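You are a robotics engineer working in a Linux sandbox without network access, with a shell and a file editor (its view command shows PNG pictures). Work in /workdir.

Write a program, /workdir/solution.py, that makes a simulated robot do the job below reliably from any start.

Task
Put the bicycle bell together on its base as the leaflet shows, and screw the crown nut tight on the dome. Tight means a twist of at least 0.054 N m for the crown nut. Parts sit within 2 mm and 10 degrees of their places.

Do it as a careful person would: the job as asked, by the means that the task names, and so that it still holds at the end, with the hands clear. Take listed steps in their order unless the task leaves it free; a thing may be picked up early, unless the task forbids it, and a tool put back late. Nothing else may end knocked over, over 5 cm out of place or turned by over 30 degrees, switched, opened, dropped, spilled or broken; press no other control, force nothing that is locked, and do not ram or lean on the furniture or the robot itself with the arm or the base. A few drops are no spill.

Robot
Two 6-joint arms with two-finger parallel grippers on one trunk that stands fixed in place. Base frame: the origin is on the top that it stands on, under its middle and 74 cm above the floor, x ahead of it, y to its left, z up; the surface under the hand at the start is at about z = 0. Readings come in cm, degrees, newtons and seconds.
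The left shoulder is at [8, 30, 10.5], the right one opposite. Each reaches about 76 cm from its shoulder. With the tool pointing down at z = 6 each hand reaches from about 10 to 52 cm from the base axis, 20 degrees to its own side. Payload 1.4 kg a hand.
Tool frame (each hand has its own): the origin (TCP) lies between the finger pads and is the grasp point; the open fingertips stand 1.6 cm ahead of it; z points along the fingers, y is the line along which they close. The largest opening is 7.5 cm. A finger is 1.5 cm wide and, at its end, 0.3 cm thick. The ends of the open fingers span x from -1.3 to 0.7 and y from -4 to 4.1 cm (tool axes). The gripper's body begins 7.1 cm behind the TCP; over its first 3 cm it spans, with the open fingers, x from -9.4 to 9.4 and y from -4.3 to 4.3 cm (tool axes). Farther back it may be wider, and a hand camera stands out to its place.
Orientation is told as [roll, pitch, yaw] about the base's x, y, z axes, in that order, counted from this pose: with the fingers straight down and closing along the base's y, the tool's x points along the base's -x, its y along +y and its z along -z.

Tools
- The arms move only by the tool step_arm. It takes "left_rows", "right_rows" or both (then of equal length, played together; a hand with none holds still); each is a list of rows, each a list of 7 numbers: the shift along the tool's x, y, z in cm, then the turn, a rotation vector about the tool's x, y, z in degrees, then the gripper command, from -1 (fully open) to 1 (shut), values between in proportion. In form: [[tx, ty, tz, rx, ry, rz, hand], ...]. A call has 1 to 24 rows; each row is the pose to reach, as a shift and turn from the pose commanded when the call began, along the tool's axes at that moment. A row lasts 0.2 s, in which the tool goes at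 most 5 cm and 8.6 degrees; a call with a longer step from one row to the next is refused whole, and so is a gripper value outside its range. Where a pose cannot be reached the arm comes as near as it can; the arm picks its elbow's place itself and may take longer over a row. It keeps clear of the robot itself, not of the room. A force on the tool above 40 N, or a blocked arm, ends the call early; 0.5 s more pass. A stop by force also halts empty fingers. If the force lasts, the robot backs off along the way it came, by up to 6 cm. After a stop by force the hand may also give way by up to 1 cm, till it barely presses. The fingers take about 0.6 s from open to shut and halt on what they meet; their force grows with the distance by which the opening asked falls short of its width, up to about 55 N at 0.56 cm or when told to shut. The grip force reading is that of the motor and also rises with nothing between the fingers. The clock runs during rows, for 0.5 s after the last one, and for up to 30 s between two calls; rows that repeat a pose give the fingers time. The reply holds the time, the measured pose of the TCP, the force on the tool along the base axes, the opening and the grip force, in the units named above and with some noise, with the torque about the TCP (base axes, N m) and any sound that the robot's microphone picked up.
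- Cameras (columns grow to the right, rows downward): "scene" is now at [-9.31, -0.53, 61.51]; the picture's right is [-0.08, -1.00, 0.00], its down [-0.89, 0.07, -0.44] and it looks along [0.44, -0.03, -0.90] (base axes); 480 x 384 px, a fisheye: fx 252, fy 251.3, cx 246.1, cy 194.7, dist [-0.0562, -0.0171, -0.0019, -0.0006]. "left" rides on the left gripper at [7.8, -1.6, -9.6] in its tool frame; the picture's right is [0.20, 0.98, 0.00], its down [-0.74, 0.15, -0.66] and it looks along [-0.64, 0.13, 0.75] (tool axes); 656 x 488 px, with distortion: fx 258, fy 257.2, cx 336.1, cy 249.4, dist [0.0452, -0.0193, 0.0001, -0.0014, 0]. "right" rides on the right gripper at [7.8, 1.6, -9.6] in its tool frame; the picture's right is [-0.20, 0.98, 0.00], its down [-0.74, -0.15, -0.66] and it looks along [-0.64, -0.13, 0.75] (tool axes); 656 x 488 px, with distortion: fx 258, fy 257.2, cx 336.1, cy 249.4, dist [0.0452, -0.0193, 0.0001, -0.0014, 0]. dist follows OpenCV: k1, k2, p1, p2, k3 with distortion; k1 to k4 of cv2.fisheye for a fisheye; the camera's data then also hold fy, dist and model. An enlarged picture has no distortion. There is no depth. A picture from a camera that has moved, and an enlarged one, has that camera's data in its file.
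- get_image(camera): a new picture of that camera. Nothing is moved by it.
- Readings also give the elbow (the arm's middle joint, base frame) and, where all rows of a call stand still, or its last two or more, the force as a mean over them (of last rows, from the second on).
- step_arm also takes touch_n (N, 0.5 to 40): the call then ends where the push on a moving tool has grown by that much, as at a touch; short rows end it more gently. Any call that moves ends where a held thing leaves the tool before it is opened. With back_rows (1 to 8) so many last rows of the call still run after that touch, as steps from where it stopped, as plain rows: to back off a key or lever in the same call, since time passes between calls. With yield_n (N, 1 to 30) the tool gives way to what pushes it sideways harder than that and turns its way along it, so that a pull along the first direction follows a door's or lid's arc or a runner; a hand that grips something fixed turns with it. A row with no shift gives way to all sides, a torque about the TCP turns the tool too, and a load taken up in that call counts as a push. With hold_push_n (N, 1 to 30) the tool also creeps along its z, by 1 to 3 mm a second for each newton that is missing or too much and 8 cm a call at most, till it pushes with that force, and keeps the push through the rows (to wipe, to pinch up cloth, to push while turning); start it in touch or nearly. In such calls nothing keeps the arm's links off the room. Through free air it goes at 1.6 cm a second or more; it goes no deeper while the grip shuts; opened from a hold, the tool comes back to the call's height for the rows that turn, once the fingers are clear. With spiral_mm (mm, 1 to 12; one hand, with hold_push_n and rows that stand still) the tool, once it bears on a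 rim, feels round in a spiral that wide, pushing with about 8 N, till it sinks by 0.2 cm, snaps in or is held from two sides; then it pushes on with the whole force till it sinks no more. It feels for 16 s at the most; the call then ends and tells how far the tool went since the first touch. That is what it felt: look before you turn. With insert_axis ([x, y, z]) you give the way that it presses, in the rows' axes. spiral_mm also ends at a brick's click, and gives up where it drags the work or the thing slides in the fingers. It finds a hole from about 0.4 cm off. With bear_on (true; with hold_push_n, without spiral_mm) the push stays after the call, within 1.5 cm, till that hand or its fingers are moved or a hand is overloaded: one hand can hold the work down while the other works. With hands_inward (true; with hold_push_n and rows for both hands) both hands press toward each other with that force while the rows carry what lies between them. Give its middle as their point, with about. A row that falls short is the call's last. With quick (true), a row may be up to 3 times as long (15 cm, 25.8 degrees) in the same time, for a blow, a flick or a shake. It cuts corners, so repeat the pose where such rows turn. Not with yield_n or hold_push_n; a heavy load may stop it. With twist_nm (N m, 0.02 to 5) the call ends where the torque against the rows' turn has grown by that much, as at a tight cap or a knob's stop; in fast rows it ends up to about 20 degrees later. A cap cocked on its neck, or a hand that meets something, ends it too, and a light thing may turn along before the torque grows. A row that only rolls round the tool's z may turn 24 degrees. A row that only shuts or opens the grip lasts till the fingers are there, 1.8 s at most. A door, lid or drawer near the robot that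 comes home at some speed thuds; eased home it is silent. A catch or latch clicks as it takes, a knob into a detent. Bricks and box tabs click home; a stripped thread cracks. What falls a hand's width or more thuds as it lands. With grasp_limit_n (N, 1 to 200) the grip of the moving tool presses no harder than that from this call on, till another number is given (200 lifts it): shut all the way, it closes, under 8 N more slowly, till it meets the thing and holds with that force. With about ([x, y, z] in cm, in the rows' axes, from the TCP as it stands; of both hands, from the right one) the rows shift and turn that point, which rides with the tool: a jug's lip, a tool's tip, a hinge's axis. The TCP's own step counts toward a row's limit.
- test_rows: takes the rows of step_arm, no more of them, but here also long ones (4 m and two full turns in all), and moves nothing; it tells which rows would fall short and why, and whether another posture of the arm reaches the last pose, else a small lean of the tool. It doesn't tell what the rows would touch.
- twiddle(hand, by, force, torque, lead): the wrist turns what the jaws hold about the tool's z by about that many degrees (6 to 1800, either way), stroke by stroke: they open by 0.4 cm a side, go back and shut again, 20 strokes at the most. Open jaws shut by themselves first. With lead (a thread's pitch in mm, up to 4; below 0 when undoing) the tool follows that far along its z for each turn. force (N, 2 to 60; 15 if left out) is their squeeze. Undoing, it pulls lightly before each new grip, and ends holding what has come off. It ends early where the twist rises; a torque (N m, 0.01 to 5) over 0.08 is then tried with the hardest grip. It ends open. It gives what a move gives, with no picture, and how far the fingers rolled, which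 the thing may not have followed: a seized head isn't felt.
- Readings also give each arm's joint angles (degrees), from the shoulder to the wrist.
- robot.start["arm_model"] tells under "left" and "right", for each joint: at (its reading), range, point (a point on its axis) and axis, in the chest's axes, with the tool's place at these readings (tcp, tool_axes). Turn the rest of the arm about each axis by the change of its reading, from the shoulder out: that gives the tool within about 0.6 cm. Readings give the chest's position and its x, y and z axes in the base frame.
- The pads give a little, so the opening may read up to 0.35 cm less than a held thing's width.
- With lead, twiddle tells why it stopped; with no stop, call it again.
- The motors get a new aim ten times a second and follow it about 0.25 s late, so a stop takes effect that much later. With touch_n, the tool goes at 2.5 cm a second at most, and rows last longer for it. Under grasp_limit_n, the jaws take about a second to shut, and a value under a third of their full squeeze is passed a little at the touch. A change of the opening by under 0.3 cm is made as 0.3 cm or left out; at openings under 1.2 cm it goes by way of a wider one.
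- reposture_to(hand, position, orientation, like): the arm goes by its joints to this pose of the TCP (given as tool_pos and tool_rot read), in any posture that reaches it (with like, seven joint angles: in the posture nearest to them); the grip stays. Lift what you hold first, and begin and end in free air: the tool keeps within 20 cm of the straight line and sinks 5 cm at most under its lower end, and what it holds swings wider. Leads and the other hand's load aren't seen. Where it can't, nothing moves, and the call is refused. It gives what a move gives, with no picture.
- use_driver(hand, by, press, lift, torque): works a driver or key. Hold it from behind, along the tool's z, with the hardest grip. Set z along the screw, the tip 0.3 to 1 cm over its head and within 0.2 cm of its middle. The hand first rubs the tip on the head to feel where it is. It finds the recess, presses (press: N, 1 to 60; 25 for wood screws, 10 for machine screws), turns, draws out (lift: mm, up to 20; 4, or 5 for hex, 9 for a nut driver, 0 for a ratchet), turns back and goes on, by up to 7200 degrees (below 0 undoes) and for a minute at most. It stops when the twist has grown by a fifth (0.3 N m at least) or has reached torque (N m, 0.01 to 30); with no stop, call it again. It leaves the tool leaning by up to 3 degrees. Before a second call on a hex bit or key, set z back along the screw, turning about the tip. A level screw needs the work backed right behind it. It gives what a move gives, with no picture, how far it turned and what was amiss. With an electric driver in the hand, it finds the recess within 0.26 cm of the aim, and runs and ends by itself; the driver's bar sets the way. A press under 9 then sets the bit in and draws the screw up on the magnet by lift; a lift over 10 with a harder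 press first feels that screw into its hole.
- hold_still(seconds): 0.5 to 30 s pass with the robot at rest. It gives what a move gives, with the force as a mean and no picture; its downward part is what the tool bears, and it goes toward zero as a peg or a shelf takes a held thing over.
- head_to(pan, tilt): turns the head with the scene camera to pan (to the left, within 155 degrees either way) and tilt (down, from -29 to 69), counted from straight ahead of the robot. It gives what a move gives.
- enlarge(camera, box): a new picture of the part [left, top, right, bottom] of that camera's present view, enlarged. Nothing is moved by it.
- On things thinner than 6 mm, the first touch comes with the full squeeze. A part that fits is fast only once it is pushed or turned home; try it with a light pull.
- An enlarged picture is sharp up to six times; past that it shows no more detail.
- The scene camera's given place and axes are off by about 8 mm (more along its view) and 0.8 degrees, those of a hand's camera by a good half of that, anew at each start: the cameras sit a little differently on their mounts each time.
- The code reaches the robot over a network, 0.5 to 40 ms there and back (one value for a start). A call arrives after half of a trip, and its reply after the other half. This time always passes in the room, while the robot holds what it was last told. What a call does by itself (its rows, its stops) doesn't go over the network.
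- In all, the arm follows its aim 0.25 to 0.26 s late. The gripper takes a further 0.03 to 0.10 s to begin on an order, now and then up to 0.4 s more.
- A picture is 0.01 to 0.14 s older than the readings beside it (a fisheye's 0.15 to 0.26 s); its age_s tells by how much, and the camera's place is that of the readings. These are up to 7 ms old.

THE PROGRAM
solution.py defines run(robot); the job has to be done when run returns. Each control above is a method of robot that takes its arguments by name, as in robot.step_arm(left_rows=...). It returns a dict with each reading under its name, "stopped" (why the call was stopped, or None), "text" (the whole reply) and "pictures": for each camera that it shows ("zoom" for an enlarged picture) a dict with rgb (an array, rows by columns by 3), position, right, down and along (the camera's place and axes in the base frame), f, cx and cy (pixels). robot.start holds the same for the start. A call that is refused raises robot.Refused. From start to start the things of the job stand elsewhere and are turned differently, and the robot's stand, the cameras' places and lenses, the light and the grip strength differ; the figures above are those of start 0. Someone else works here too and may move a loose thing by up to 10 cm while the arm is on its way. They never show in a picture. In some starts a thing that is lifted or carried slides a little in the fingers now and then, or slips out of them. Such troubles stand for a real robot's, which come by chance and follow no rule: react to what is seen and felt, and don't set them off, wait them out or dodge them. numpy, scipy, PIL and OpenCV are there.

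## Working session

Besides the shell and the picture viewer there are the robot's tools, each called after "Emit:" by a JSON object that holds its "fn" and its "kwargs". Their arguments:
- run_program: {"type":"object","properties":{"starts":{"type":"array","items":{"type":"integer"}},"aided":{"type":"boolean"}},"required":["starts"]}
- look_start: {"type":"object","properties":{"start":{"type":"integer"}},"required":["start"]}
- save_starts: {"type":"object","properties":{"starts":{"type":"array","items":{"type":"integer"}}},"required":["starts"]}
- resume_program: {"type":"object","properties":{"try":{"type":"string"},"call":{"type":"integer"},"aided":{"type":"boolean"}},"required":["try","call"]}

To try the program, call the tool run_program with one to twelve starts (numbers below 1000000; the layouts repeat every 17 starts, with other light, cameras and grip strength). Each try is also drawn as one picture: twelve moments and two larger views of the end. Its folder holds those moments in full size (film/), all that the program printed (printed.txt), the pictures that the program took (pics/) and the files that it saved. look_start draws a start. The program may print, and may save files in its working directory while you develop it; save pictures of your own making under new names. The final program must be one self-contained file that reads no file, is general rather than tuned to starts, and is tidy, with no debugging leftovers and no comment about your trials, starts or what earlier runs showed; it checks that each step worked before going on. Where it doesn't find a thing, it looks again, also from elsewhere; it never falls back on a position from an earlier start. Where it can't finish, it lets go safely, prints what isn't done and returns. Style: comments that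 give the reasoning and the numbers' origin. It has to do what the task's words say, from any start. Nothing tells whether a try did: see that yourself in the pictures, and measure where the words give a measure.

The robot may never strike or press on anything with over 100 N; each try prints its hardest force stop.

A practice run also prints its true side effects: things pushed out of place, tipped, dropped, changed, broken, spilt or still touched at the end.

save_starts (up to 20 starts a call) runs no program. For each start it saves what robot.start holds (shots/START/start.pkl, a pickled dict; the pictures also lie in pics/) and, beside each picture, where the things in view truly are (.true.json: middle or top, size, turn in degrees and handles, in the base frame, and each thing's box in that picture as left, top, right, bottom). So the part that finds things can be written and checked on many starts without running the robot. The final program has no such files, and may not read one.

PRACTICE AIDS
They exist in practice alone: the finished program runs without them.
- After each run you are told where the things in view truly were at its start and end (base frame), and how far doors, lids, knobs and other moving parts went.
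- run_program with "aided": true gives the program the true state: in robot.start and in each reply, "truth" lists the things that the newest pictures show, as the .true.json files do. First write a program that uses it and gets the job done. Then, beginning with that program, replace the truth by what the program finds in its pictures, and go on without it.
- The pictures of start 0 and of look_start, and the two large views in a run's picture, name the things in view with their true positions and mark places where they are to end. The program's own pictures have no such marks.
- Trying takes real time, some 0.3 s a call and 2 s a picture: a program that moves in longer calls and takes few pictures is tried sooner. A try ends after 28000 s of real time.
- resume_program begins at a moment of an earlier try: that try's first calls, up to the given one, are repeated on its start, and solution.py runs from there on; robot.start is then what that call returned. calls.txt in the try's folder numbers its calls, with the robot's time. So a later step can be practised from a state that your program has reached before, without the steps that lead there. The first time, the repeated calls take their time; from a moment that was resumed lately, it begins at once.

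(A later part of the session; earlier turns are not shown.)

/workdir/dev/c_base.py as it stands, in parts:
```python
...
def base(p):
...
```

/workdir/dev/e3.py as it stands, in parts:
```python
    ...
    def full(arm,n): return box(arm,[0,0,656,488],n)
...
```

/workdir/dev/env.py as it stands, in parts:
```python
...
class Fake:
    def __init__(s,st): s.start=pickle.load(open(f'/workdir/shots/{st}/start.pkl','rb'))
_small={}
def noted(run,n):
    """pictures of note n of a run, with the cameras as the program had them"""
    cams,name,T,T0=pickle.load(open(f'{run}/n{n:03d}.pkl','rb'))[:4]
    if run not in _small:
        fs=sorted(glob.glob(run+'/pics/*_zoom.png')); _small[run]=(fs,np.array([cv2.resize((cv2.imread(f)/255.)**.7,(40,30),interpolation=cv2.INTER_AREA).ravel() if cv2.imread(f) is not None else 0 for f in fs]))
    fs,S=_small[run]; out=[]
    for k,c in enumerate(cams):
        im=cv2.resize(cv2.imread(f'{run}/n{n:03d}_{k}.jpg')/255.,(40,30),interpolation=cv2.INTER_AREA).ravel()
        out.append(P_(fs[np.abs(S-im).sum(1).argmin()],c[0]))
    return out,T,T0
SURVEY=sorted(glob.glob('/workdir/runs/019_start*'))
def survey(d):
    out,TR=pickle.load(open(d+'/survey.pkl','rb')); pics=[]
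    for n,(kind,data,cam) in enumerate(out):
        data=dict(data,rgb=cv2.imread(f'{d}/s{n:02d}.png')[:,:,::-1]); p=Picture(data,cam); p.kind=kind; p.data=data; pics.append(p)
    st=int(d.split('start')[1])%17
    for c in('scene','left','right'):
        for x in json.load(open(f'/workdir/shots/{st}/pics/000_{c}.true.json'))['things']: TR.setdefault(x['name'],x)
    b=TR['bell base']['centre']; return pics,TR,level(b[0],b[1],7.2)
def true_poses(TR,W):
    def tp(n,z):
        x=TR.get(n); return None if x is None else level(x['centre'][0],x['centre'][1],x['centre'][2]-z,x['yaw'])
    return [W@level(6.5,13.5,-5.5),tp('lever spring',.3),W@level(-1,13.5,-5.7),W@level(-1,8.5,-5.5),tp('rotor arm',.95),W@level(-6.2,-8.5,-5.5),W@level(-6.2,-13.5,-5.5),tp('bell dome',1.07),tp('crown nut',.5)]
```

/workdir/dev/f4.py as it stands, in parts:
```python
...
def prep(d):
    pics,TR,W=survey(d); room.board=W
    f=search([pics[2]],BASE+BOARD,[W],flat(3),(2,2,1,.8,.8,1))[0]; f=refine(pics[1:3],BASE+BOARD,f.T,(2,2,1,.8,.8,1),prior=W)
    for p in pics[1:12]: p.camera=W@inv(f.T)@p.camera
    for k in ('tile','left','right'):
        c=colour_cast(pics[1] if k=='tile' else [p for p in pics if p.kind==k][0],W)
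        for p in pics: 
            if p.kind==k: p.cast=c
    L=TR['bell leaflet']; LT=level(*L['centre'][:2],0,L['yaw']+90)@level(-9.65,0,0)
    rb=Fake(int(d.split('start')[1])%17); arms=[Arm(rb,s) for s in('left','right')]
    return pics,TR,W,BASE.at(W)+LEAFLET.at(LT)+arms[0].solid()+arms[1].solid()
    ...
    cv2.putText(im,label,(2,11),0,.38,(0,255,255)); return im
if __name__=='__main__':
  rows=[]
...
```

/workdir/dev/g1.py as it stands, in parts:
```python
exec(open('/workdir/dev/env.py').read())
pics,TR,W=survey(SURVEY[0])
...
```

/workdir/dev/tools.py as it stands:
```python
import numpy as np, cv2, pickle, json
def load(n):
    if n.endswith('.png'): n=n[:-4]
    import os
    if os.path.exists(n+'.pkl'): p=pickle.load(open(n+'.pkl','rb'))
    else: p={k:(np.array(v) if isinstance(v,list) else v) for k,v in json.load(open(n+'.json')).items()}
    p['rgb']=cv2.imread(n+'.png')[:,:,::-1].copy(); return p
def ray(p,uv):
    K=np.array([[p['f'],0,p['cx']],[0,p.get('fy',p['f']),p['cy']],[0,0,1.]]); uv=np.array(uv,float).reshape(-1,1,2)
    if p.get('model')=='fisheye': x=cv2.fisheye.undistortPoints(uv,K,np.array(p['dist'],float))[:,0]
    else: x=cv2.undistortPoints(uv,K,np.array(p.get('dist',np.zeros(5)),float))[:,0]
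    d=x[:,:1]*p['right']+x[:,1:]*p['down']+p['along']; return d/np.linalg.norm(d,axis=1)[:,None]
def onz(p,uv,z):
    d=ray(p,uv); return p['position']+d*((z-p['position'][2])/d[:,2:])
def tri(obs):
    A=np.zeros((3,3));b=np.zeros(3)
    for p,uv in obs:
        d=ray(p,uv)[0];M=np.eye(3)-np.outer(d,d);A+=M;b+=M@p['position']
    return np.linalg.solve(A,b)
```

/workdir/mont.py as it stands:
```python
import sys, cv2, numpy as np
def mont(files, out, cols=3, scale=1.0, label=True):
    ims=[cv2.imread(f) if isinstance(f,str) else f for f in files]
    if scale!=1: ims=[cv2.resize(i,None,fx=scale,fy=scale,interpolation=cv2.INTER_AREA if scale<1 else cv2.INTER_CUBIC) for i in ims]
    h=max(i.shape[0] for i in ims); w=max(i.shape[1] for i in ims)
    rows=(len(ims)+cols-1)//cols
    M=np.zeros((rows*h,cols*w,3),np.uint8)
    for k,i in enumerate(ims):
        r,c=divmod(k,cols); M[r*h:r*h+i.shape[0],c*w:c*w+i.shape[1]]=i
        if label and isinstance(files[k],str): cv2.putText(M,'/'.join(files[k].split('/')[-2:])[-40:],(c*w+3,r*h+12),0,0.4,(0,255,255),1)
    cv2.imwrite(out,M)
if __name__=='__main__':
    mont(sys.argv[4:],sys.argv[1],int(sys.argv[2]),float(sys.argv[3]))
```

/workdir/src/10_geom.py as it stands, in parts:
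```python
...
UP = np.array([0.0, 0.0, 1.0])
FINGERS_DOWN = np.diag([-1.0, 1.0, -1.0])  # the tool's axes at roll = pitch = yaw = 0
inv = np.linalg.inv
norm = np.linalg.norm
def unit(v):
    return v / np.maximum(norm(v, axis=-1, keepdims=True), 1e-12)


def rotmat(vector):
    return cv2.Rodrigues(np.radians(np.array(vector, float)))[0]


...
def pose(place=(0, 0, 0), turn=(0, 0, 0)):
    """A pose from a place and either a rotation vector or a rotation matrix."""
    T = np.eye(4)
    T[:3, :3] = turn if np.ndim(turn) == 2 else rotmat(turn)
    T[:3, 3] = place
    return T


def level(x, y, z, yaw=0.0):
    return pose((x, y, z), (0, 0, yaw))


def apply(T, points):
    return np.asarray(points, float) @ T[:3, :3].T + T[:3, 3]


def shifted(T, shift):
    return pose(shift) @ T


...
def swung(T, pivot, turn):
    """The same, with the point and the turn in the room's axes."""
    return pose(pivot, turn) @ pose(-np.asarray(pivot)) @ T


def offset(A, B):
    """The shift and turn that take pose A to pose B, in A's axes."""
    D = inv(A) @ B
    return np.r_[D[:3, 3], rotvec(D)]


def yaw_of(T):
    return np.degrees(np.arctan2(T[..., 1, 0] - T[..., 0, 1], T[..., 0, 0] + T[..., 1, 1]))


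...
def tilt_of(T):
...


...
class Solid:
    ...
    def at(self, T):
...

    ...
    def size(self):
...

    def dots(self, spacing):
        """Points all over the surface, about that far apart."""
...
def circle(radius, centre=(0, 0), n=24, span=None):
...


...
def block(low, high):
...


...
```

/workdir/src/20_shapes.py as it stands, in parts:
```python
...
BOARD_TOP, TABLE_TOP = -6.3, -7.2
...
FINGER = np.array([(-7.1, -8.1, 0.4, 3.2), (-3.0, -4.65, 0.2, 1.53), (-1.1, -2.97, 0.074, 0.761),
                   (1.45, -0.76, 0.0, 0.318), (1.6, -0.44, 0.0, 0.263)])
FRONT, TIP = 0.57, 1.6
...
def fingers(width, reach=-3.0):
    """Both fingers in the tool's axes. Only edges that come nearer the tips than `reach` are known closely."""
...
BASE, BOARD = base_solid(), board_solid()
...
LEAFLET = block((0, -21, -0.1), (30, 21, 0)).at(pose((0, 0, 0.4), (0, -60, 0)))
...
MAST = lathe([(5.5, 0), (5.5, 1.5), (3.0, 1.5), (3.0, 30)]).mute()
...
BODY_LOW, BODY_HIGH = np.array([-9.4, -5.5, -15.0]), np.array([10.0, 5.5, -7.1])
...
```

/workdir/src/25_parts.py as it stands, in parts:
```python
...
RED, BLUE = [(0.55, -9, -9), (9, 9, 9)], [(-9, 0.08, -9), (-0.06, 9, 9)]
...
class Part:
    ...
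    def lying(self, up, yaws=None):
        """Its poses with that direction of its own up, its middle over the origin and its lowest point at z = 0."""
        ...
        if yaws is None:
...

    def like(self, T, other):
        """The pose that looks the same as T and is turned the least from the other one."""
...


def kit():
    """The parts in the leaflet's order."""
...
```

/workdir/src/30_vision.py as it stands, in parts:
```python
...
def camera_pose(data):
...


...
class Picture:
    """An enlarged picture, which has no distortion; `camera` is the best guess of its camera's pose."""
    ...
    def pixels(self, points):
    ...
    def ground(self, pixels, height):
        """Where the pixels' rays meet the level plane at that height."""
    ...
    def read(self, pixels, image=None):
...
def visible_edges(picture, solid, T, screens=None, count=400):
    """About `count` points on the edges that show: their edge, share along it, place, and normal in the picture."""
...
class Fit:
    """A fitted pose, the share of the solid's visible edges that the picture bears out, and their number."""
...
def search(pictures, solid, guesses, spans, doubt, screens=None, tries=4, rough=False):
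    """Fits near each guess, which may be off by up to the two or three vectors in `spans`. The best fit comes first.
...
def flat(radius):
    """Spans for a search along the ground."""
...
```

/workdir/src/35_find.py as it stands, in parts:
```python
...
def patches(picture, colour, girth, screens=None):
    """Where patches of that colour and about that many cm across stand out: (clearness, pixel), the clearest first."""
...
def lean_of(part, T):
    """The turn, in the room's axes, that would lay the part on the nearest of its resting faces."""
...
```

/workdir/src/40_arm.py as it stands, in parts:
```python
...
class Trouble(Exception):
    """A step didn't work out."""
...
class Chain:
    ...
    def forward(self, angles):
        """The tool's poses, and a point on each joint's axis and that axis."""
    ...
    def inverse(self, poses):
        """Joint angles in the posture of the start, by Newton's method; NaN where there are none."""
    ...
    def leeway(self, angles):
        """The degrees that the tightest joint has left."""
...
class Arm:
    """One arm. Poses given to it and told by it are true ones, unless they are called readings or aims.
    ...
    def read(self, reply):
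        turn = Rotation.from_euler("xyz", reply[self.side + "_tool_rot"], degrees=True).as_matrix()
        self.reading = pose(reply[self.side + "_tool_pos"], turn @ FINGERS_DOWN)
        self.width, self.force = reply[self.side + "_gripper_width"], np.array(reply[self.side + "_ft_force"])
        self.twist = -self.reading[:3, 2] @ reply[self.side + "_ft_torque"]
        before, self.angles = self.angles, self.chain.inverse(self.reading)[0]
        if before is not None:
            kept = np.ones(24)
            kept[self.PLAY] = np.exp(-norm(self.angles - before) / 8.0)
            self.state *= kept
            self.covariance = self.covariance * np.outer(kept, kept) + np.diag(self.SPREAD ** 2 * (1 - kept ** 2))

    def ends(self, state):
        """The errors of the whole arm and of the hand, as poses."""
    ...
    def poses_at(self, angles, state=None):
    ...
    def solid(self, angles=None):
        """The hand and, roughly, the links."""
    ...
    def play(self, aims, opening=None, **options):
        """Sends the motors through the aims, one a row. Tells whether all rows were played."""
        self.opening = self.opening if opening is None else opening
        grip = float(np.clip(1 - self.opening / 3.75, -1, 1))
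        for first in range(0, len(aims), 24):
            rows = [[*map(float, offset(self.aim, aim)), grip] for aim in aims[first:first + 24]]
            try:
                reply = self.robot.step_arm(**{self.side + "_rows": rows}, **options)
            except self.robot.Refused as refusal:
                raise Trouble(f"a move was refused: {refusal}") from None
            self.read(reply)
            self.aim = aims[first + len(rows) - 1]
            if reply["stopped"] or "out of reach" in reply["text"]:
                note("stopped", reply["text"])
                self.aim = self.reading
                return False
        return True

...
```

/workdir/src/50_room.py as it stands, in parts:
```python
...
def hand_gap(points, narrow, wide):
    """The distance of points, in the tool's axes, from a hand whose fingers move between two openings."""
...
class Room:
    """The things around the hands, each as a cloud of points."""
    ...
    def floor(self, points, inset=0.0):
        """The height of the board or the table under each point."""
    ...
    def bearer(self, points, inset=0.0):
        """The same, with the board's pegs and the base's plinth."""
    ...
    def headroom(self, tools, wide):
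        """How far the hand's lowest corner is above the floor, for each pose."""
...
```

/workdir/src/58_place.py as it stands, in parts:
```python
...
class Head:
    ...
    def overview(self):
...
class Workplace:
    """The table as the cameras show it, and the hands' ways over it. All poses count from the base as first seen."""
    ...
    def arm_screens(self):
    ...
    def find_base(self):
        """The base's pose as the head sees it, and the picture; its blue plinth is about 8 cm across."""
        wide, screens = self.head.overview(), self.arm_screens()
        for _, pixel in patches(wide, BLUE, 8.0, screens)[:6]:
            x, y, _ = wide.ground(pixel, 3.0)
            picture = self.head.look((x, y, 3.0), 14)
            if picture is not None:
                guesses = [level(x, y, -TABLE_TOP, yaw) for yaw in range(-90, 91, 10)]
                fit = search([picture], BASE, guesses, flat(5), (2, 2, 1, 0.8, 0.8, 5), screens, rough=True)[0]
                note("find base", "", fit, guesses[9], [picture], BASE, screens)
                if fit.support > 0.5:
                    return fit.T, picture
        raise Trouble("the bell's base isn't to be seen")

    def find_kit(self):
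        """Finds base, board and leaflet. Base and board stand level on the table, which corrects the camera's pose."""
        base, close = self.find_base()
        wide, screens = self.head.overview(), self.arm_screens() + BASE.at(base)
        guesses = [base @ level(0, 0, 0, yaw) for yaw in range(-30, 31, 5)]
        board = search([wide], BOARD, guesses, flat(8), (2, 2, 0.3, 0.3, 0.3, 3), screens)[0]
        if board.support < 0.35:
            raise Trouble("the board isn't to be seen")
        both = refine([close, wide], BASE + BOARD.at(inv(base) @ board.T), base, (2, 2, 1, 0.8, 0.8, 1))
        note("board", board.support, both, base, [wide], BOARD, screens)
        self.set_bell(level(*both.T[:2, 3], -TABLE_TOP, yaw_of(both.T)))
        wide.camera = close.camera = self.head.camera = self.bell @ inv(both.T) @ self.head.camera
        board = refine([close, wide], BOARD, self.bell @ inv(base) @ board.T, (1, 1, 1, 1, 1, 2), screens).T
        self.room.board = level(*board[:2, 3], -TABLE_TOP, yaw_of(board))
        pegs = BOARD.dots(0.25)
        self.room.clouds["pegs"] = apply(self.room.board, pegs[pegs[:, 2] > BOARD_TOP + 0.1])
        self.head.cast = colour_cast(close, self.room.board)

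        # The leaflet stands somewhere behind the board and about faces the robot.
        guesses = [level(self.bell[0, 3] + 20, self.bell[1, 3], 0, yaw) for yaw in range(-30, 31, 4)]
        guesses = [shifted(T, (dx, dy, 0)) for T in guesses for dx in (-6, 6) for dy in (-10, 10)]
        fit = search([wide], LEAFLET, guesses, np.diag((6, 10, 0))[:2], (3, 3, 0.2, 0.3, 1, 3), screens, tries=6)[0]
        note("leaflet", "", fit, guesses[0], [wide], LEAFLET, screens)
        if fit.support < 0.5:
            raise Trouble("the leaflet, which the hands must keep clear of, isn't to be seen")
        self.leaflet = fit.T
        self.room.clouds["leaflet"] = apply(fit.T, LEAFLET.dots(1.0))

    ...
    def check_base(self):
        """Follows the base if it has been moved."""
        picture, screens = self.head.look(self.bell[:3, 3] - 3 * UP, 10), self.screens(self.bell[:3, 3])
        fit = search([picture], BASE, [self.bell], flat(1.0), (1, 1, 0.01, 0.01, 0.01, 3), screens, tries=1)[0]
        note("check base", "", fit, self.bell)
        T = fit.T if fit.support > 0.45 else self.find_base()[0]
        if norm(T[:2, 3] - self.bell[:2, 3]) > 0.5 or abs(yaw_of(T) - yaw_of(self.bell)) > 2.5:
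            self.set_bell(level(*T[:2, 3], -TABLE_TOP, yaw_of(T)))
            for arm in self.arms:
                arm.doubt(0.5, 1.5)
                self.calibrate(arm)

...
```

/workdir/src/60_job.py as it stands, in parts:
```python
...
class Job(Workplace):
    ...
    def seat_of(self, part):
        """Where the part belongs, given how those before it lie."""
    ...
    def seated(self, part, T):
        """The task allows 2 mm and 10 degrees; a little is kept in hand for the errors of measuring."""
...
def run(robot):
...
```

```bash
cd /workdir; cat > dev/fake.py <<'E'
# a crude stand-in for the simulator, to shake out logic and planning faults
exec(open('/workdir/dev/env.py').read())
def render(items,cam,f,c,size,rng):
    w,h=size; V=inv(cam); zb=np.full(w*h,0.,np.float32); ids=np.full(w*h,-1); tri=np.concatenate([t for t,_ in items]); col=np.concatenate([np.broadcast_to(k,(len(t),3)) for t,k in items])
    n=unit(np.cross(tri[:,1]-tri[:,0],tri[:,2]-tri[:,0])); col=col*(.55+.5*np.clip(n@unit(np.array([-.4,.3,.85])),-.3,1))[:,None]
    t=apply(V,tri); keep=((np.cross(t[:,1],t[:,2])*t[:,0]).sum(1)<-1e-9)&(t[...,2].min(1)>1); t,col=t[keep],col[keep]
    p=(t[...,:2]/t[...,2:]*f+c); lo=np.maximum(np.ceil(p.min(1)),0).astype(int); hi=np.minimum(np.floor(p.max(1)),(w-1,h-1)).astype(int); ok=(hi>=lo).all(1); t,col,p,lo,hi=[a[ok] for a in(t,col,p,lo,hi)]
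    # scanlines
    rows=hi[:,1]-lo[:,1]+1; k=np.repeat(np.arange(len(t)),rows); y=lo[k,1]+np.arange(len(k))-np.repeat(np.cumsum(rows)-rows,rows)
    a=p[k]; b=np.roll(a,-1,1); dy=b[...,1]-a[...,1]; s=(y[:,None]-a[...,1])/np.where(np.abs(dy)<1e-9,1e-9,dy); x=a[...,0]+s*(b[...,0]-a[...,0]); v=(s>=0)&(s<=1)
    x0=np.maximum(np.ceil(np.where(v,x,1e9).min(1)),0); x1=np.minimum(np.floor(np.where(v,x,-1e9).max(1)),w-1); m=x1>=x0; k,y,x0,x1=k[m],y[m],x0[m].astype(int),x1[m].astype(int)
    cnt=x1-x0+1; j=np.repeat(np.arange(len(k)),cnt); X=x0[j]+np.arange(len(j))-np.repeat(np.cumsum(cnt)-cnt,cnt); K=k[j]; Y=y[j]
    N=np.cross(t[:,1]-t[:,0],t[:,2]-t[:,0]); N/=(N*t[:,0]).sum(1)[:,None]; iz=(N[K,0]*(X-c[0])/f+N[K,1]*(Y-c[1])/f+N[K,2]).astype(np.float32); I=Y*w+X
    np.maximum.at(zb,I,iz); m=iz>=zb[I]; ids[I[m]]=K[m]
    im=np.r_[col,[[105,80,62]]][ids].reshape(h,w,3).astype(np.float32)
    return np.clip(cv2.GaussianBlur(im,(0,0),.9)+rng.normal(0,2,(h,w,1)),0,255).astype(np.uint8)
COL=[(190,45,35),(35,33,30),(235,225,200),(60,90,170),(62,64,68),(215,170,50),(215,170,50),(175,185,200),(200,150,40)]
def marks(solid):
    e=solid.ends[(solid.normals[:,0]==solid.normals[:,1]).all(1)]; nz=solid.normals[(solid.normals[:,0]==solid.normals[:,1]).all(1)][:,0,2]; out=[]
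    for k in range(0,len(e),24):
        r=e[k:k+24]+UP*nz[k]*.004; t=np.concatenate([np.broadcast_to(r[:,0].mean(0),(24,1,3)),r],1); out.append(t if nz[k]>0 else t[:,::-1])
    return np.concatenate(out) if out else np.zeros((0,3,3))
class Sim:
    class Refused(Exception): pass
    def __init__(s,st,seed=0,slips=(),backlash=0.,moves=()):
        s.start=pickle.load(open(f'/workdir/shots/{st}/start.pkl','rb')); s.rng=np.random.default_rng(seed); s.parts=kit(); s.calls=0; s.slips=dict(slips); s.moves=dict(moves); s.backlash=backlash
        TR={}
        for d in SURVEY:
            if int(d.split('start')[1])%17==st: TR.update(pickle.load(open(d+'/survey.pkl','rb'))[1])
        for c in('scene','left','right'):
            for x in json.load(open(f'/workdir/shots/{st}/pics/000_{c}.true.json'))['things']: TR.setdefault(x['name'],x)
        b=TR['bell base']['centre']; s.W=level(b[0],b[1],7.2); s.room=Room(); s.room.board=s.room.bell=s.W; L=TR['bell leaflet']; s.L=level(*L['centre'][:2],0,L['yaw']+90)@level(-9.65,0,0)
        s.T=true_poses(TR,s.W)
        for k,p in enumerate(s.parts):
            if s.T[k] is None: s.T[k]=s.W@level(7,1,-6.3,30); print('made up',p.name)
            if k in(1,4,7,8):
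                if k==8 and st==13: s.T[k]=swung(s.T[k],apply(s.T[k],p.middle),(90,0,0))
                s.T[k]=s.fall(p,s.T[k])
        s.A={}; s.held={}; s.marks=[marks(p.solid) for p in s.parts]; s.seated=set(); s.roll=0; s.worst={}
        for side in('left','right'):
            a=Arm(s,side); a.state=s.rng.normal(0,1,24)*a.SPREAD*.6*np.r_[np.ones(6),np.zeros(18)]; a.link=a.angles.copy(); a.mount=a.mount@pose(s.rng.normal(0,.2,3),s.rng.normal(0,.3,3)); s.A[side]=a
        s.herr=pose(s.rng.normal(0,.5,3),s.rng.normal(0,.45,3)); s.head=s.start['pictures']['scene']; s.log=print
        s.static={'base':apply(s.W,BASE.dots(.15)),'leaflet':apply(s.L,LEAFLET.dots(1.)),'mast':MAST.dots(1.)}
    def fall(s,p,T):
        c=apply(T,p.middle); T=swung(T,c,lean_of(p,T)); cm=apply(T,p.dots.mean(0))
        turns=np.array([(*t,0) for l in range(1,37,2) for t in circle(l,n=36)]+[(0,0,0)]); d=(apply(T,p.dots[::2])-cm)@Rotation.from_rotvec(-turns,degrees=True).as_matrix()
        hs=(s.room.bearer(d+cm)-d[...,2]).max(1); k=hs.argmin(); return shifted(swung(T,cm,turns[k]),UP*(hs[k]-cm[2]))
    def tool(s,side): a=s.A[side]; return a.poses_at(a.link)[0]
    def reply(s,stopped=None,text=''):
        r=dict(stopped=stopped,text=text); s.calls+=1
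        for side,a in s.A.items():
            r[side+'_tool_pos']=a.reading[:3,3].round(2); r[side+'_tool_rot']=Rotation.from_matrix(a.reading[:3,:3]@FINGERS_DOWN).as_euler('xyz',degrees=True).round(1)
            r[side+'_gripper_width']=a.width; r[side+'_ft_force']=np.zeros(3); r[side+'_ft_torque']=np.array([0,0,.15 if s.held.get(side,(0,))[0]==8 and 8 in s.seated else .02])
        for k in [k for k,(n,d) in s.moves.items() if s.calls>=n]:
            s.T[k]=s.fall(s.parts[k],shifted(s.T[k],s.moves.pop(k)[1])); s.log('SIM moved',k)
        return r
    def seat(s,k):
        J=type('J',(),dict(parts=s.parts,bell=s.W,places=dict(zip(s.parts,s.T))))(); return Job.seat_of(J,s.parts[k])
    def step_arm(s,left_rows=None,right_rows=None,**o):
        side='left' if left_rows else 'right'; rows=np.array(left_rows or right_rows); a=s.A[side]; base=a.aim; prev=base; assert len(rows)<=24
        for r in rows:
            T=base@pose(r[:3],r[3:6]); d=offset(prev,T); prev=T
            if norm(d[:3])>5 or norm(d[3:])>8.6: raise s.Refused(f'step too long {d}')
        text=''
        for r in rows:
            T=base@pose(r[:3],r[3:6]); ang=a.chain.inverse(T)[0]
            if a.chain.leeway(ang)<0: text='out of reach'; s.log('SIM out of reach',ang); break
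            a.aim=T; a.angles=ang+s.rng.normal(0,.02,6); a.reading=a.chain.forward(a.angles)[0][0]; gap=np.r_[s.backlash,0,0,0,0,0]/2; a.link=np.clip(a.link,a.angles-gap,a.angles+gap)
            tool=s.tool(side); want=(1-r[6])*3.75
            if side in s.held:
                k,H=s.held[side]
                if not(k==8 and s.engaged8()): s.T[k]=tool@H
                if want>a.width+.1: del s.held[side]; s.release(k)
                elif k in s.slips and s.T[k][2,3]>6 and s.slips[k]:
                    how=s.slips[k].pop(0); p=s.parts[k]; del s.held[side]; a.width=0.; a.aim=a.reading
                    while True:
                        spot=apply(s.W,(s.rng.uniform(-14,8),s.rng.uniform(-20,20),-6))
                        if norm(spot-s.W[:3,3]+UP*6)>8 and all(norm(spot[:2]-X[:2,3])>5 for X in s.T): break
                    s.T[k]=s.fall(p,shifted(p.lying(p.rests[how%len(p.rests)],[s.rng.uniform(0,360)])[0],spot)) if how>=0 else s.W@level(0,0,.62)@level(.3,1.2,0,40)
                    s.log('SIM slip',p.name,s.T[k][:3,3],tilt_of(s.T[k])); return s.reply('slipped','the thing left the hand')
            if side not in s.held:
                if want<a.width:
                    for k,p in enumerate(s.parts):
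                        d=apply(inv(tool)@s.T[k],p.dots); m=(d[:,2]<TIP)&(d[:,0]<FRONT)&(d[:,0]>np.interp(d[:,2],FINGER[:,0],FINGER[:,1]))&(np.abs(d[:,1])<a.width/2+.05)&(d[:,2]>-3)
                        if m.sum()>2 and want<np.ptp(d[m,1]) and (k==8 or 8 not in s.seated) and (k==8 or not s.engaged8()):
                            y=(d[m,1].max()+d[m,1].min())/2; H=shifted(inv(tool)@s.T[k],(0,-y,0)); s.held[side]=(k,H); want=np.ptp(d[m,1])-.08
                            if k!=8: s.seated.discard(k)
                            break
                a.width=want
            things=dict(s.static,**{p.name:apply(T,p.dots[::2]) for k,(p,T) in enumerate(zip(s.parts,s.T)) if s.held.get(side,(-1,))[0]!=k}); o_=s.A['left' if side=='right' else 'right']
            things['other']=apply(s.tool(o_.side),BODYDOTS)
            for n,d in things.items():
                d=d[norm(d-tool[:3,3],axis=1)<23]; g=hand_gap(apply(inv(tool),d),a.width,a.width).min(initial=9)
                if g<-.08 and g<s.worst.get((side,n,s.calls//8),0): s.worst[side,n,s.calls//8]=g
            g=s.room.headroom(tool[None],a.width)[0]
            if g<-.05: s.worst[side,'floor',s.calls//8]=g
        return s.reply(None,text)
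    def engaged8(s): d=offset(s.seat(8),s.T[8]); return norm(d[:2])<.15 and d[2]<.45
    def release(s,k):
        p=s.parts[k]; S=p.like(s.seat(k),s.T[k]); m=apply(S,p.holes)-apply(s.T[k],p.holes)
        if k==8 and s.engaged8(): return
        if norm(m[:,:2],axis=1).max()<.12 and -m[:,2].min()<p.rise: s.T[k]=S@level(0,0,0,yaw_of(inv(S)@s.T[k])*(len(p.holes)==1)); s.seated.add(k); s.log('SIM seated',p.name,m.round(2).tolist(),'call',s.calls)
        else:
            h=apply(s.T[k],p.dots)[:,2].min(); t=tilt_of(s.T[k]); s.T[k]=s.fall(p,s.T[k] if norm(m[0,:2])>6 else shifted(s.T[k],(-9,0,0))); s.log('SIM released',p.name,f'from {h-apply(s.T[k],p.dots)[:,2].min():.1f} tilt {t:.0f} -> {tilt_of(s.T[k]):.0f}')
    def twiddle(s,hand,by,**o):
        a=s.A[hand]; s.held.pop(hand,None); d=offset(s.seat(8),s.T[8]); z=max(0,d[2]-.14); s.T[8]=shifted(s.seat(8),UP*z); a.width=2.2; a.aim=a.reading
        if z==0: s.seated.add(8)
        return s.reply('twist' if z==0 else None,'fingers rolled: 720')
    def hold_still(s,seconds): return s.reply()
    def head_to(s,pan,tilt):
        R=rotmat((0,0,pan))@rotmat((0,tilt,0))@np.array([[0,0,1],[-1,0,0],[0,-1,0.]]); s.head=dict(s.head,position=np.array([-8.5,0,61.8]),right=R[:,0],down=R[:,1],along=R[:,2]); return s.reply()
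    def get_image(s,camera): return dict(s.reply(),pictures={camera:s.head})
    def enlarge(s,camera,box):
        L=s.head if camera=='scene' else s.start['pictures'][camera]; cam=camera_pose(L)@s.herr if camera=='scene' else s.tool(camera)@s.A[camera].mount
        K=np.array([[L['f'],0,L['cx']],[0,L['fy'],L['cy']],[0,0,1.]]); l,t,r,b=box; pts=np.array([[[l,(t+b)/2],[r,(t+b)/2],[(l+r)/2,t],[(l+r)/2,b]]],float)
        u=(cv2.fisheye.undistortPoints if camera=='scene' else cv2.undistortPoints)(pts,K,L['dist']).reshape(-1,2); size=(480,480) if camera=='scene' else (656,489)
        f=size[0]/(u[1,0]-u[0,0]); c=np.array(size)/2-f*np.array([u[:2,0].mean(),u[2:,1].mean()])
        bt=BASE.triangles; plinth=(bt[...,2].max(1)<-.5)&((bt[...,2].max(1)<-3.5)|((np.abs(np.abs(bt[...,1])-3.6).max(1)<.61)))
        items=[(apply(s.W,bt[plinth]),(55,80,115)),(apply(s.W,bt[~plinth]),(200,205,210)),(apply(s.W,BOARD.triangles[:24]),(190,150,103)),(apply(s.W,BOARD.triangles[24:]),(130,95,60)),(apply(s.L,LEAFLET.triangles),(240,220,190))]
        for p,T,k,m in zip(s.parts,s.T,COL,s.marks): items+=[(apply(T,p.solid.triangles),k),(apply(T,m),(15,12,10) if k[0]>70 else (120,120,120))]
        for side,a in s.A.items():
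            items.append((apply(s.tool(side),fingers(a.width).triangles),(48,45,45)))
            if camera!=side: items.append((a.solid(a.link).triangles[len(fingers(1).triangles):],(60,58,58)))
        return dict(s.reply(),pictures={'zoom':dict(rgb=render(items,cam,f,c,size,s.rng),f=f,cx=c[0],cy=c[1])})
BODYDOTS=(block(BODY_LOW,BODY_HIGH)+fingers(7.5)).dots(1.5)
if __name__=='__main__':
    import ast; st=int(sys.argv[1]); kw=ast.literal_eval(sys.argv[2]) if len(sys.argv)>2 else {}
    d=f'/workdir/fk/{st}{kw.pop("tag","")}'; os.system(f'rm -rf {d}; mkdir -p {d}'); os.chdir(d); exec(open('/workdir/dev/x3.py').read())
    S=Sim(st,**kw); S.log=lambda *a:(log(*a),print(*a) if 'seated' not in a[0] else 0); t0=time.time(); run(S)
    print(st,'seated',sorted(S.seated),'calls',S.calls,'time',round(time.time()-t0),'touch',[(k,round(float(v),2)) for k,v in S.worst.items()])
E
cat > dev/x3.py <<'E'
import pickle,time
np.set_printoptions(precision=2,suppress=True,linewidth=200)
LOGF=open('log.txt','w'); NN=[0]; SIGHTS=open('sights.pkl','wb'); TRAIL=[]
def log(*a): print(*a,file=LOGF,flush=True)
def bgr(pic,gamma=.7): return np.clip((pic.rgb/255)**gamma*255,0,255).astype(np.uint8)[:,:,::-1].copy()
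def rpy_of(T): return Rotation.from_matrix(T[:3,:3]@FINGERS_DOWN).as_euler('xyz',degrees=True).round(0)
_read=Arm.read
def _read2(self,reply):
    _read(self,reply); TRAIL.append((self.side,self.angles.copy(),reply.get('time_s',0)))
    if 'sound' in reply['text']: log('SOUND',[l for l in reply['text'].split('\n') if 'sound' in l])
Arm.read=_read2
def note(*w):
    if len(w)>2 and isinstance(w[2],Fit):
        f=w[2]; NN[0]+=1; log(f'#{NN[0]} t{TRAIL[-1][2]:.0f} c{time.process_time():.0f}',w[0],w[1],f'sup {f.support:.2f} n {f.count}',offset(w[3],f.T))
        if len(w)>7:
            a=w[7]; pickle.dump((a.side,a.angles,a.tool,f.T,w[3],f.covariance,f.support,TRAIL[:]),SIGHTS); SIGHTS.flush(); del TRAIL[:-1]
        if len(w)>4 and (w[0]!='base' or f.support<.6) and not (w[0]=='watch' and f.support>.7 and NN[0]%4):
            for k,pic in enumerate(w[4]):
                im=bgr(pic); P=visible_edges(pic,w[5],f.T,w[6],250)[2]
                for u in np.round(pic.pixels(apply(f.T,P))).astype(int): im[u[1],u[0]]=(0,255,0)
                cv2.imwrite(f'n{NN[0]:03d}_{k}.jpg',im,[1,90])
            pickle.dump(([(p.camera,p.f,p.centre,p.cast) for p in w[4]],w[1],f.T,w[3]),open(f'n{NN[0]:03d}.pkl','wb'))
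    elif w[0]=='PLAN':
        h=w[2]; log('PLAN',w[1],h.arm.side,round(h.merit,2),h.start[:3,3],f't{tilt_of(h.start):.0f}',rpy_of(h.start@inv(h.held)),'TURN' if h.goal is None else rpy_of(h.goal@inv(h.held)),apply(inv(h.held),(0.06,0,TIP)))
    elif w[0]=='stopped': log('stopped',[l for l in w[1].split('\n') if not l.startswith(('left_','right_','chest','head'))])
    else: log(*w)
def truth(robot,name): return ([t for t in robot.start['truth'] if t['name']==name]+[None])[0]
E
export OMP_NUM_THREADS=1 OPENBLAS_NUM_THREADS=1; timeout 550 python3 dev/fake.py 12 2>&1 | tail -20; grep -v " base " fk/12/log.txt | cut -c1-170 | head -70
```

```text
The crown nut is tight: the wrist felt 0.13 N m.
The bell is put together.
12 seated [0, 1, 2, 3, 4, 5, 6, 7, 8] calls 502 time 118 touch []
#2 t0 c3 board 0.7831765397964271 sup 0.80 n 1003 [ 0.02 -0.01 -0.02  0.02  0.23 -0.14]
#3 t0 c3 leaflet  sup 0.97 n 310 [-0.95  2.39  0.03 -0.05 -0.19 30.84]
#5 t0 c6 scan thumb lever 0.84 sup 0.69 n 231 [ 6.45 13.5  -5.45 -1.27 -0.34 -0.  ]
#6 t0 c9 scan double gear 0.64 sup 0.54 n 185 [-1.06 13.56 -5.64  6.5   0.04  1.49]
#7 t0 c9 scan keeper link 1.08 sup 0.89 n 104 [  -1.06    8.5    -5.45    1.12    3.15 -179.61]
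#8 t0 c12 scan rotor arm 0.94 sup 0.78 n 201 [-8.06  5.48 -6.23 -5.22  0.55 21.99]
#9 t0 c14 scan first striker ring 1.49 sup 0.81 n 115 [-6.22 -8.5  -5.45 -4.64 -3.75  0.73]
#10 t0 c14 scan second striker ring 1.47 sup 0.80 n 115 [ -6.16 -13.5   -5.5   -3.76  -5.47   4.6 ]
#11 t0 c15 scan bell dome 1.17 sup 0.99 n 157 [ -1.36 -21.46  -7.16  -0.09  -0.65  11.53]
#12 t0 c15 scan crown nut 1.46 sup 0.88 n 102 [ 9.91 -6.16 -6.24 -1.51 -1.5   7.72]
#13 t0 c16 scan lever spring 1.07 sup 0.88 n 114 [  8.82 -11.36  -6.27  -0.79   0.43  26.7 ]
#14 t0 c16 fingers left sup 0.99 n 295 [-0.07 -0.14  0.16 -0.    0.2  -0.13]
#19 t0 c18 fingers right sup 0.99 n 282 [ 0.01  0.35 -0.04 -0.34 -0.22 -0.07]
still thumb lever 0.95
still double gear 0.64
still keeper link 1.07
still rotor arm 0.92
still first striker ring 1.43
still second striker ring 1.46
still bell dome 1.17
still crown nut 1.45
still lever spring 1.07
#26 t0 c24 inspect thumb lever 1.17 t0 sup 0.77 n 277 [ 0.84  0.06 -0.03  0.01  0.01 -0.22]
PLAN thumb lever left 2.81 [38.78 11.44  1.73] t0 [ 0. -5. -0.] [ 0. -5. -0.] [-2.61  0.    0.12]
#27 t0 c25 part thumb lever sup 0.78 n 247 [-0.01 -0.03 -0.03  0.    0.03 -0.02]
#28 t0 c25 part thumb lever sup 0.78 n 238 [ 0.02  0.   -0.02 -0.01 -0.    0.09]
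#29 t0 c25 part thumb lever sup 0.82 n 205 [ 0.01 -0.   -0.   -0.01  0.01 -0.  ]
grasped 1.3202034738229762 1.4 [ 0.02 -0.03  0.03 -0.02 -0.08 -0.03]
#32 t0 c26 watch thumb lever sup 0.80 n 359 [ 0.05  0.01  0.02  0.21 -0.04  0.11]
   at [-0.07  0.   -3.8 ] 0.15896252606429842 in hand [ 0.04  0.    0.02  0.15 -0.07  0.07] lag [ 0.03 -0.01 -0.02] [0. 0. 0.] 1.3202034738229762
best seat 0.03 0.08 0.20307297661575524
#35 t0 c26 watch thumb lever sup 0.79 n 361 [-0.   -0.01  0.   -0.22 -0.06 -0.01]
   at [ 0.    0.02 -2.09] 0.19118567555286176 in hand [ 0.    0.   -0.   -0.16  0.    0.02] lag [-0.   -0.01 -0.  ] [0. 0. 0.] 1.3202034738229762
#38 t0 c27 watch thumb lever sup 0.79 n 347 [-0.    0.   -0.    0.06  0.02  0.05]
   at [-0.01  0.   -1.05] 0.08222684441372746 in hand [-0.   -0.    0.    0.03 -0.02  0.01] lag [ 0.02  0.   -0.02] [0. 0. 0.] 1.3202034738229762
#41 t0 c27 watch thumb lever sup 0.79 n 338 [-0.    0.   -0.01 -0.04  0.02 -0.11]
   at [ 0.02  0.01 -0.65] 0.05064888159574658 in hand [ 0.    0.   -0.   -0.01  0.01 -0.05] lag [-0.   -0.01 -0.01] [0. 0. 0.] 1.3202034738229762
best seat 0.03 0.08 0.06908867083182806
#44 t0 c27 watch thumb lever sup 0.77 n 310 [ 0.    0.01  0.01  0.12 -0.11  0.08]
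   at [-0.02 -0.03 -0.07] 0.17073159323008713 in hand [-0.   -0.   -0.    0.1  -0.04  0.04] lag [ 0.01  0.01 -0.02] [0. 0. 0.] 1.3202034738229762
SIM seated thumb lever [[0.02, -0.01, -0.07]] call 81
#47 t0 c28 watch thumb lever sup 0.81 n 408 [-0.    0.   -0.    0.02  0.08 -0.06]
FINAL thumb lever [-0.    0.   -0.    0.02  0.08 -0.06] 0.8117916225188417
still double gear 0.62
still keeper link 1.08
still rotor arm 0.93
still first striker ring 1.43
still second striker ring 1.43
still bell dome 1.17
still crown nut 1.44
still lever spring 1.07
#50 t0 c31 inspect lever spring 1.06 t0 sup 0.86 n 354 [-0.02 -0.04 -0.02 -0.01 -0.01 26.84]
PLAN lever spring right 1.14 [ 41.   -13.49   0.91] t0 [-6. -5. 27.] [-6. -5.  9.] [ 0.61 -0.01  0.18]
#51 t0 c31 part lever spring sup 0.84 n 335 [ 0.02  0.01 -0.01 -0.    0.   -0.01]
#52 t0 c31 part lever spring sup 0.89 n 330 [-0.    0.    0.   -0.   -0.01 -0.04]
#53 t0 c31 part lever spring sup 0.89 n 325 [ 0.01 -0.   -0.    0.   -0.01 -0.02]
grasped 0.49434947323353845 0.58 [ 0.01 -0.02 -0.02 -0.01  0.06 -0.  ]
#56 t0 c32 watch lever spring sup 0.80 n 460 [-0.01 -0.02 -0.03  0.45  0.15 -0.03]
   at [ 0.01 -0.01 -3.47] 3.1356551491661753 in hand [-0.02 -0.   -0.03  0.42  0.13 -0.07] lag [-0.01  0.03 -0.02] [0. 0. 0.] 0.49434947323353845
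best seat 0.03 0.08 3.1363803368326177
#59 t0 c33 watch lever spring sup 0.80 n 441 [ 0.    0.    0.01  0.12 -0.09  0.02]
   at [ 0.02  0.01 -1.63] 0.11301507507581987 in hand [ 0.    0.   -0.    0.13 -0.12  0.09] lag [-0.02 -0.01 -0.01] [0. 0. 0.] 0.49434947323353845
#62 t0 c33 watch lever spring sup 0.78 n 439 [-0.   -0.01  0.   -0.43  0.15 -0.03]
   at [ 0.01  0.02 -0.61] 0.46839747112802194 in hand [-0.   -0.    0.   -0.43  0.14 -0.05] lag [-0.01 -0.02 -0.  ] [0. 0. 0.] 0.49434947323353845
#65 t0 c33 watch lever spring sup 0.80 n 391 [ 0.01  0.    0.01  0.1  -0.06  0.06]
   at [-0.01 -0.06 -0.22] 0.22869154897740743 in hand [ 0.    0.   -0.    0.12 -0.1   0.08] lag [-0.01  0.02  0.02] [0. 0. 0.] 0.49434947323353845
best seat 0.03 0.08 0.2577488618075017
#68 t0 c34 watch lever spring sup 0.79 n 389 [-0.    0.   -0.    0.57 -0.03  0.05]
   at [-0.02  0.03 -0.02] 0.25521842189131816 in hand [-0.    0.    0.    0.56 -0.02  0.03] lag [ 0.01 -0.01 -0.04] [0. 0. 0.] 0.49434947323353845
SIM seated lever spring [[-0.03, 0.06, -0.06], [-0.03, 0.06, -0.06]] call 127
```

```bash
cd /workdir; cat > dev/g2.py <<'E'
exec(open('/workdir/dev/env.py').read())
L=[]
def note(*w):
    if len(w)>2 and isinstance(w[2],Fit): L.append(f'{w[0]} {w[1] if isinstance(w[1],str) else round(w[1],2)} {w[2].support:.2f}')
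for d in SURVEY:
    pics,TR,W=survey(d); J=Workplace(Fake(int(d.split('start')[1])%17)); J.head.camera=pics[1].camera; t=time.time(); L.clear()
    J.head.overview=lambda:Picture(pics[1].data,J.head.camera)
    def look(p,s):
        q=pics[2] if norm(np.array(p[:2])-W[:2,3])<8 else pics[1]
        return Picture(q.data,J.head.camera)
    J.head.look=look
    try: J.find_kit()
    except Trouble as e: print(d[-3:],e,L); continue
    T=TR['bell leaflet']; LT=level(*T['centre'][:2],0,T['yaw']+90)@level(-9.65,0,0)
    print(d[-3:],round(time.time()-t,1),L,offset(W,J.bell)[[0,1,5]],offset(J.bell,J.room.board)[[0,1,5]],offset(inv(W)@LT,inv(J.bell)@J.leaflet).round(1))
    J.set_bell=lambda T:print('MOVED',offset(J.bell,T)); L.clear(); J.check_base(); print('   ',L)
E
export OMP_NUM_THREADS=1 OPENBLAS_NUM_THREADS=1; (for s in 8 10 4 13 0; do timeout 500 python3 dev/fake.py $s > fk_$s.txt 2>&1; done &) ; python3 dev/g2.py
```

```text
102 1.2 ['find base  0.78', 'board 0.76 0.77', 'leaflet  1.00'] [-1.17   0.826  0.416] [ 0.124  0.008 -0.071] [-0.1 -0.1  0.2  0.1  0.2  0.3]
    ['check base  0.76']
103 1.1 ['find base  0.76', 'board 0.79 0.76', 'leaflet  1.00'] [-0.352  0.435 -0.38 ] [ 0.053  0.005 -0.005] [-0.1 -0.   0.4  0.2  0.2  0.5]
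    ['check base  0.76']
105 1.1 ['find base  0.77', 'board 0.8 0.76', 'leaflet  1.00'] [-0.23 -0.07  1.17] [ 0.07  -0.005  0.02 ] [-0.   0.   0.4  0.  -0.   0.3]
    ['check base  0.76']
106 1.1 ['find base  0.75', 'board 0.77 0.76', 'leaflet  0.97'] [ 1.086  0.723 -0.121] [ 0.044  0.004 -0.023] [-0.2  0.   0.3  0.2  0.3 -0. ]
    ['check base  0.75']
108 1.1 ['find base  0.77', 'board 0.83 0.80', 'leaflet  1.00'] [ 0.811 -0.336 -0.222] [ 0.044 -0.001  0.102] [-0.1  0.1  0.4  0.2  0.2 -0. ]
    ['check base  0.76']
109 1.1 ['find base  0.73', 'board 0.77 0.75', 'leaflet  1.00'] [-1.093 -0.536 -0.079] [ 0.092  0.032 -0.023] [-0.1  0.   0.3 -0.1 -0.2 -0.3]
    ['check base  0.73']
110 1.1 ['find base  0.75', 'board 0.79 0.75', 'leaflet  1.00'] [1.208 0.038 0.466] [0.025 0.014 0.104] [-0.2  0.   0.5  0.1  0.3  0.5]
    ['check base  0.74']
112 1.1 ['find base  0.50', 'board 0.37 0.43', 'leaflet  0.51'] [-27.587   8.502  88.887] [-6.171 -1.843  0.734] [-21.8  -4.   -0.1  -0.5  -0.5 -90.1]
    ['check base  0.53']
113 the board isn't to be seen ['find base  0.53']
115 1.1 ['find base  0.77', 'board 0.79 0.76', 'leaflet  1.00'] [ 0.672 -0.306  0.281] [ 0.04   0.009 -0.15 ] [-0.1  0.   0.5  0.1  0.1  0.1]
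    ['check base  0.76']
116 1.2 ['find base  0.76', 'board 0.78 0.78', 'leaflet  1.00'] [ 0.413 -1.236 -0.906] [0.073 0.023 0.052] [-0.1 -0.   0.3  0.2  0.3  0.4]
    ['check base  0.75']
118 1.2 ['find base  0.72', 'board 0.81 0.76', 'leaflet  1.00'] [ 0.354 -0.476 -0.443] [0.016 0.01  0.047] [-0.2  0.   0.4  0.1  0.2  0.1]
    ['check base  0.72']
```

```bash
cd /workdir; python3 - <<'E'
def sub(f,a,b):
    s=open(f).read(); assert s.count(a)>=1,(f,a); open(f,'w').write(s.replace(a,b))
f='/workdir/src/58_place.py'
sub(f,'''        wide, screens = self.head.overview(), self.arm_screens()
        for _, pixel in patches(wide, BLUE, 8.0, screens)[:6]:
            x, y, _ = wide.ground(pixel, 3.0)
            picture = self.head.look((x, y, 3.0), 14)
            if picture is not None:
                guesses = [level(x, y, -TABLE_TOP, yaw) for yaw in range(-90, 91, 10)]
                fit = search([picture], BASE, guesses, flat(5), (2, 2, 1, 0.8, 0.8, 5), screens, rough=True)[0]
                note("find base", "", fit, guesses[9], [picture], BASE, screens)
                if fit.support > 0.5:
                    return fit.T, picture
        raise Trouble("the bell's base isn't to be seen")
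''','''        wide, screens, best = self.head.overview(), self.arm_screens(), Fit(None)
        for _, pixel in patches(wide, BLUE, 8.0, screens)[:8]:
            x, y, _ = wide.ground(pixel, 3.0)
            picture = self.head.look((x, y, 3.0), 14)
            # The base bears out some 3/4 of its edges; the leaflet's drawings of it, up to 1/2.
            if picture is not None and best.support < 0.68:
                guesses = [level(x, y, -TABLE_TOP, yaw) for yaw in range(-90, 91, 10)]
                fit = search([picture], BASE, guesses, flat(5), (2, 2, 1, 0.8, 0.8, 5), screens, rough=True)[0]
                note("find base", "", fit, guesses[9], [picture], BASE, screens)
                fit.pictures, best = [picture], max(best, fit, key=lambda fit: fit.support)
        if best.support < 0.58:
            raise Trouble("the bell's base isn't to be seen")
        return best.T, best.pictures[0]
''')
sub(f,'''            picture = self.head.look((x, y, 3.0), 14)
            # The base bears out some 3/4 of its edges; the leaflet's drawings of it, up to 1/2.
            if picture is not None and best.support < 0.68:
''','''            # The base bears out some 3/4 of its edges; the leaflet's drawings of it, up to 1/2.
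            picture = self.head.look((x, y, 3.0), 14) if best.support < 0.68 else None
            if picture is not None:
''')
sub(f,'if board.support < 0.35:','if board.support < 0.55:')
sub(f,'''        if fit.support < 0.5:
            raise Trouble("the leaflet''','''        if fit.support < 0.65:
            raise Trouble("the leaflet''')
sub(f,'T = fit.T if fit.support > 0.45 else','T = fit.T if fit.support > 0.55 else')
E
export OMP_NUM_THREADS=1 OPENBLAS_NUM_THREADS=1; python3 dev/g2.py | grep -A1 "^11[23]"; for s in 16 11 14; do timeout 300 python3 dev/fake.py $s > fk_$s.txt 2>&1; done; tail -n 12 fk_*.txt | cut -c1-400
```

```text
112 1.3 ['find base  0.50', 'find base  0.75', 'board 0.82 0.76', 'leaflet  0.98'] [ 0.995  1.332 -0.173] [-0.098  0.038  0.416] [-0.3  0.3  0.6  0.5  0.3  0.6]
    ['check base  0.76']
113 1.3 ['find base  0.53', 'find base  0.76', 'board 0.8 0.78', 'leaflet  1.00'] [ 0.383  0.771 -0.003] [0.116 0.019 0.091] [-0.   0.1  0.3  0.2  0.3 -0. ]
    ['check base  0.75']
Still running in the background as job /tmp/bash_jobs.1000/20890fa6eb8b (pid 5066).
```

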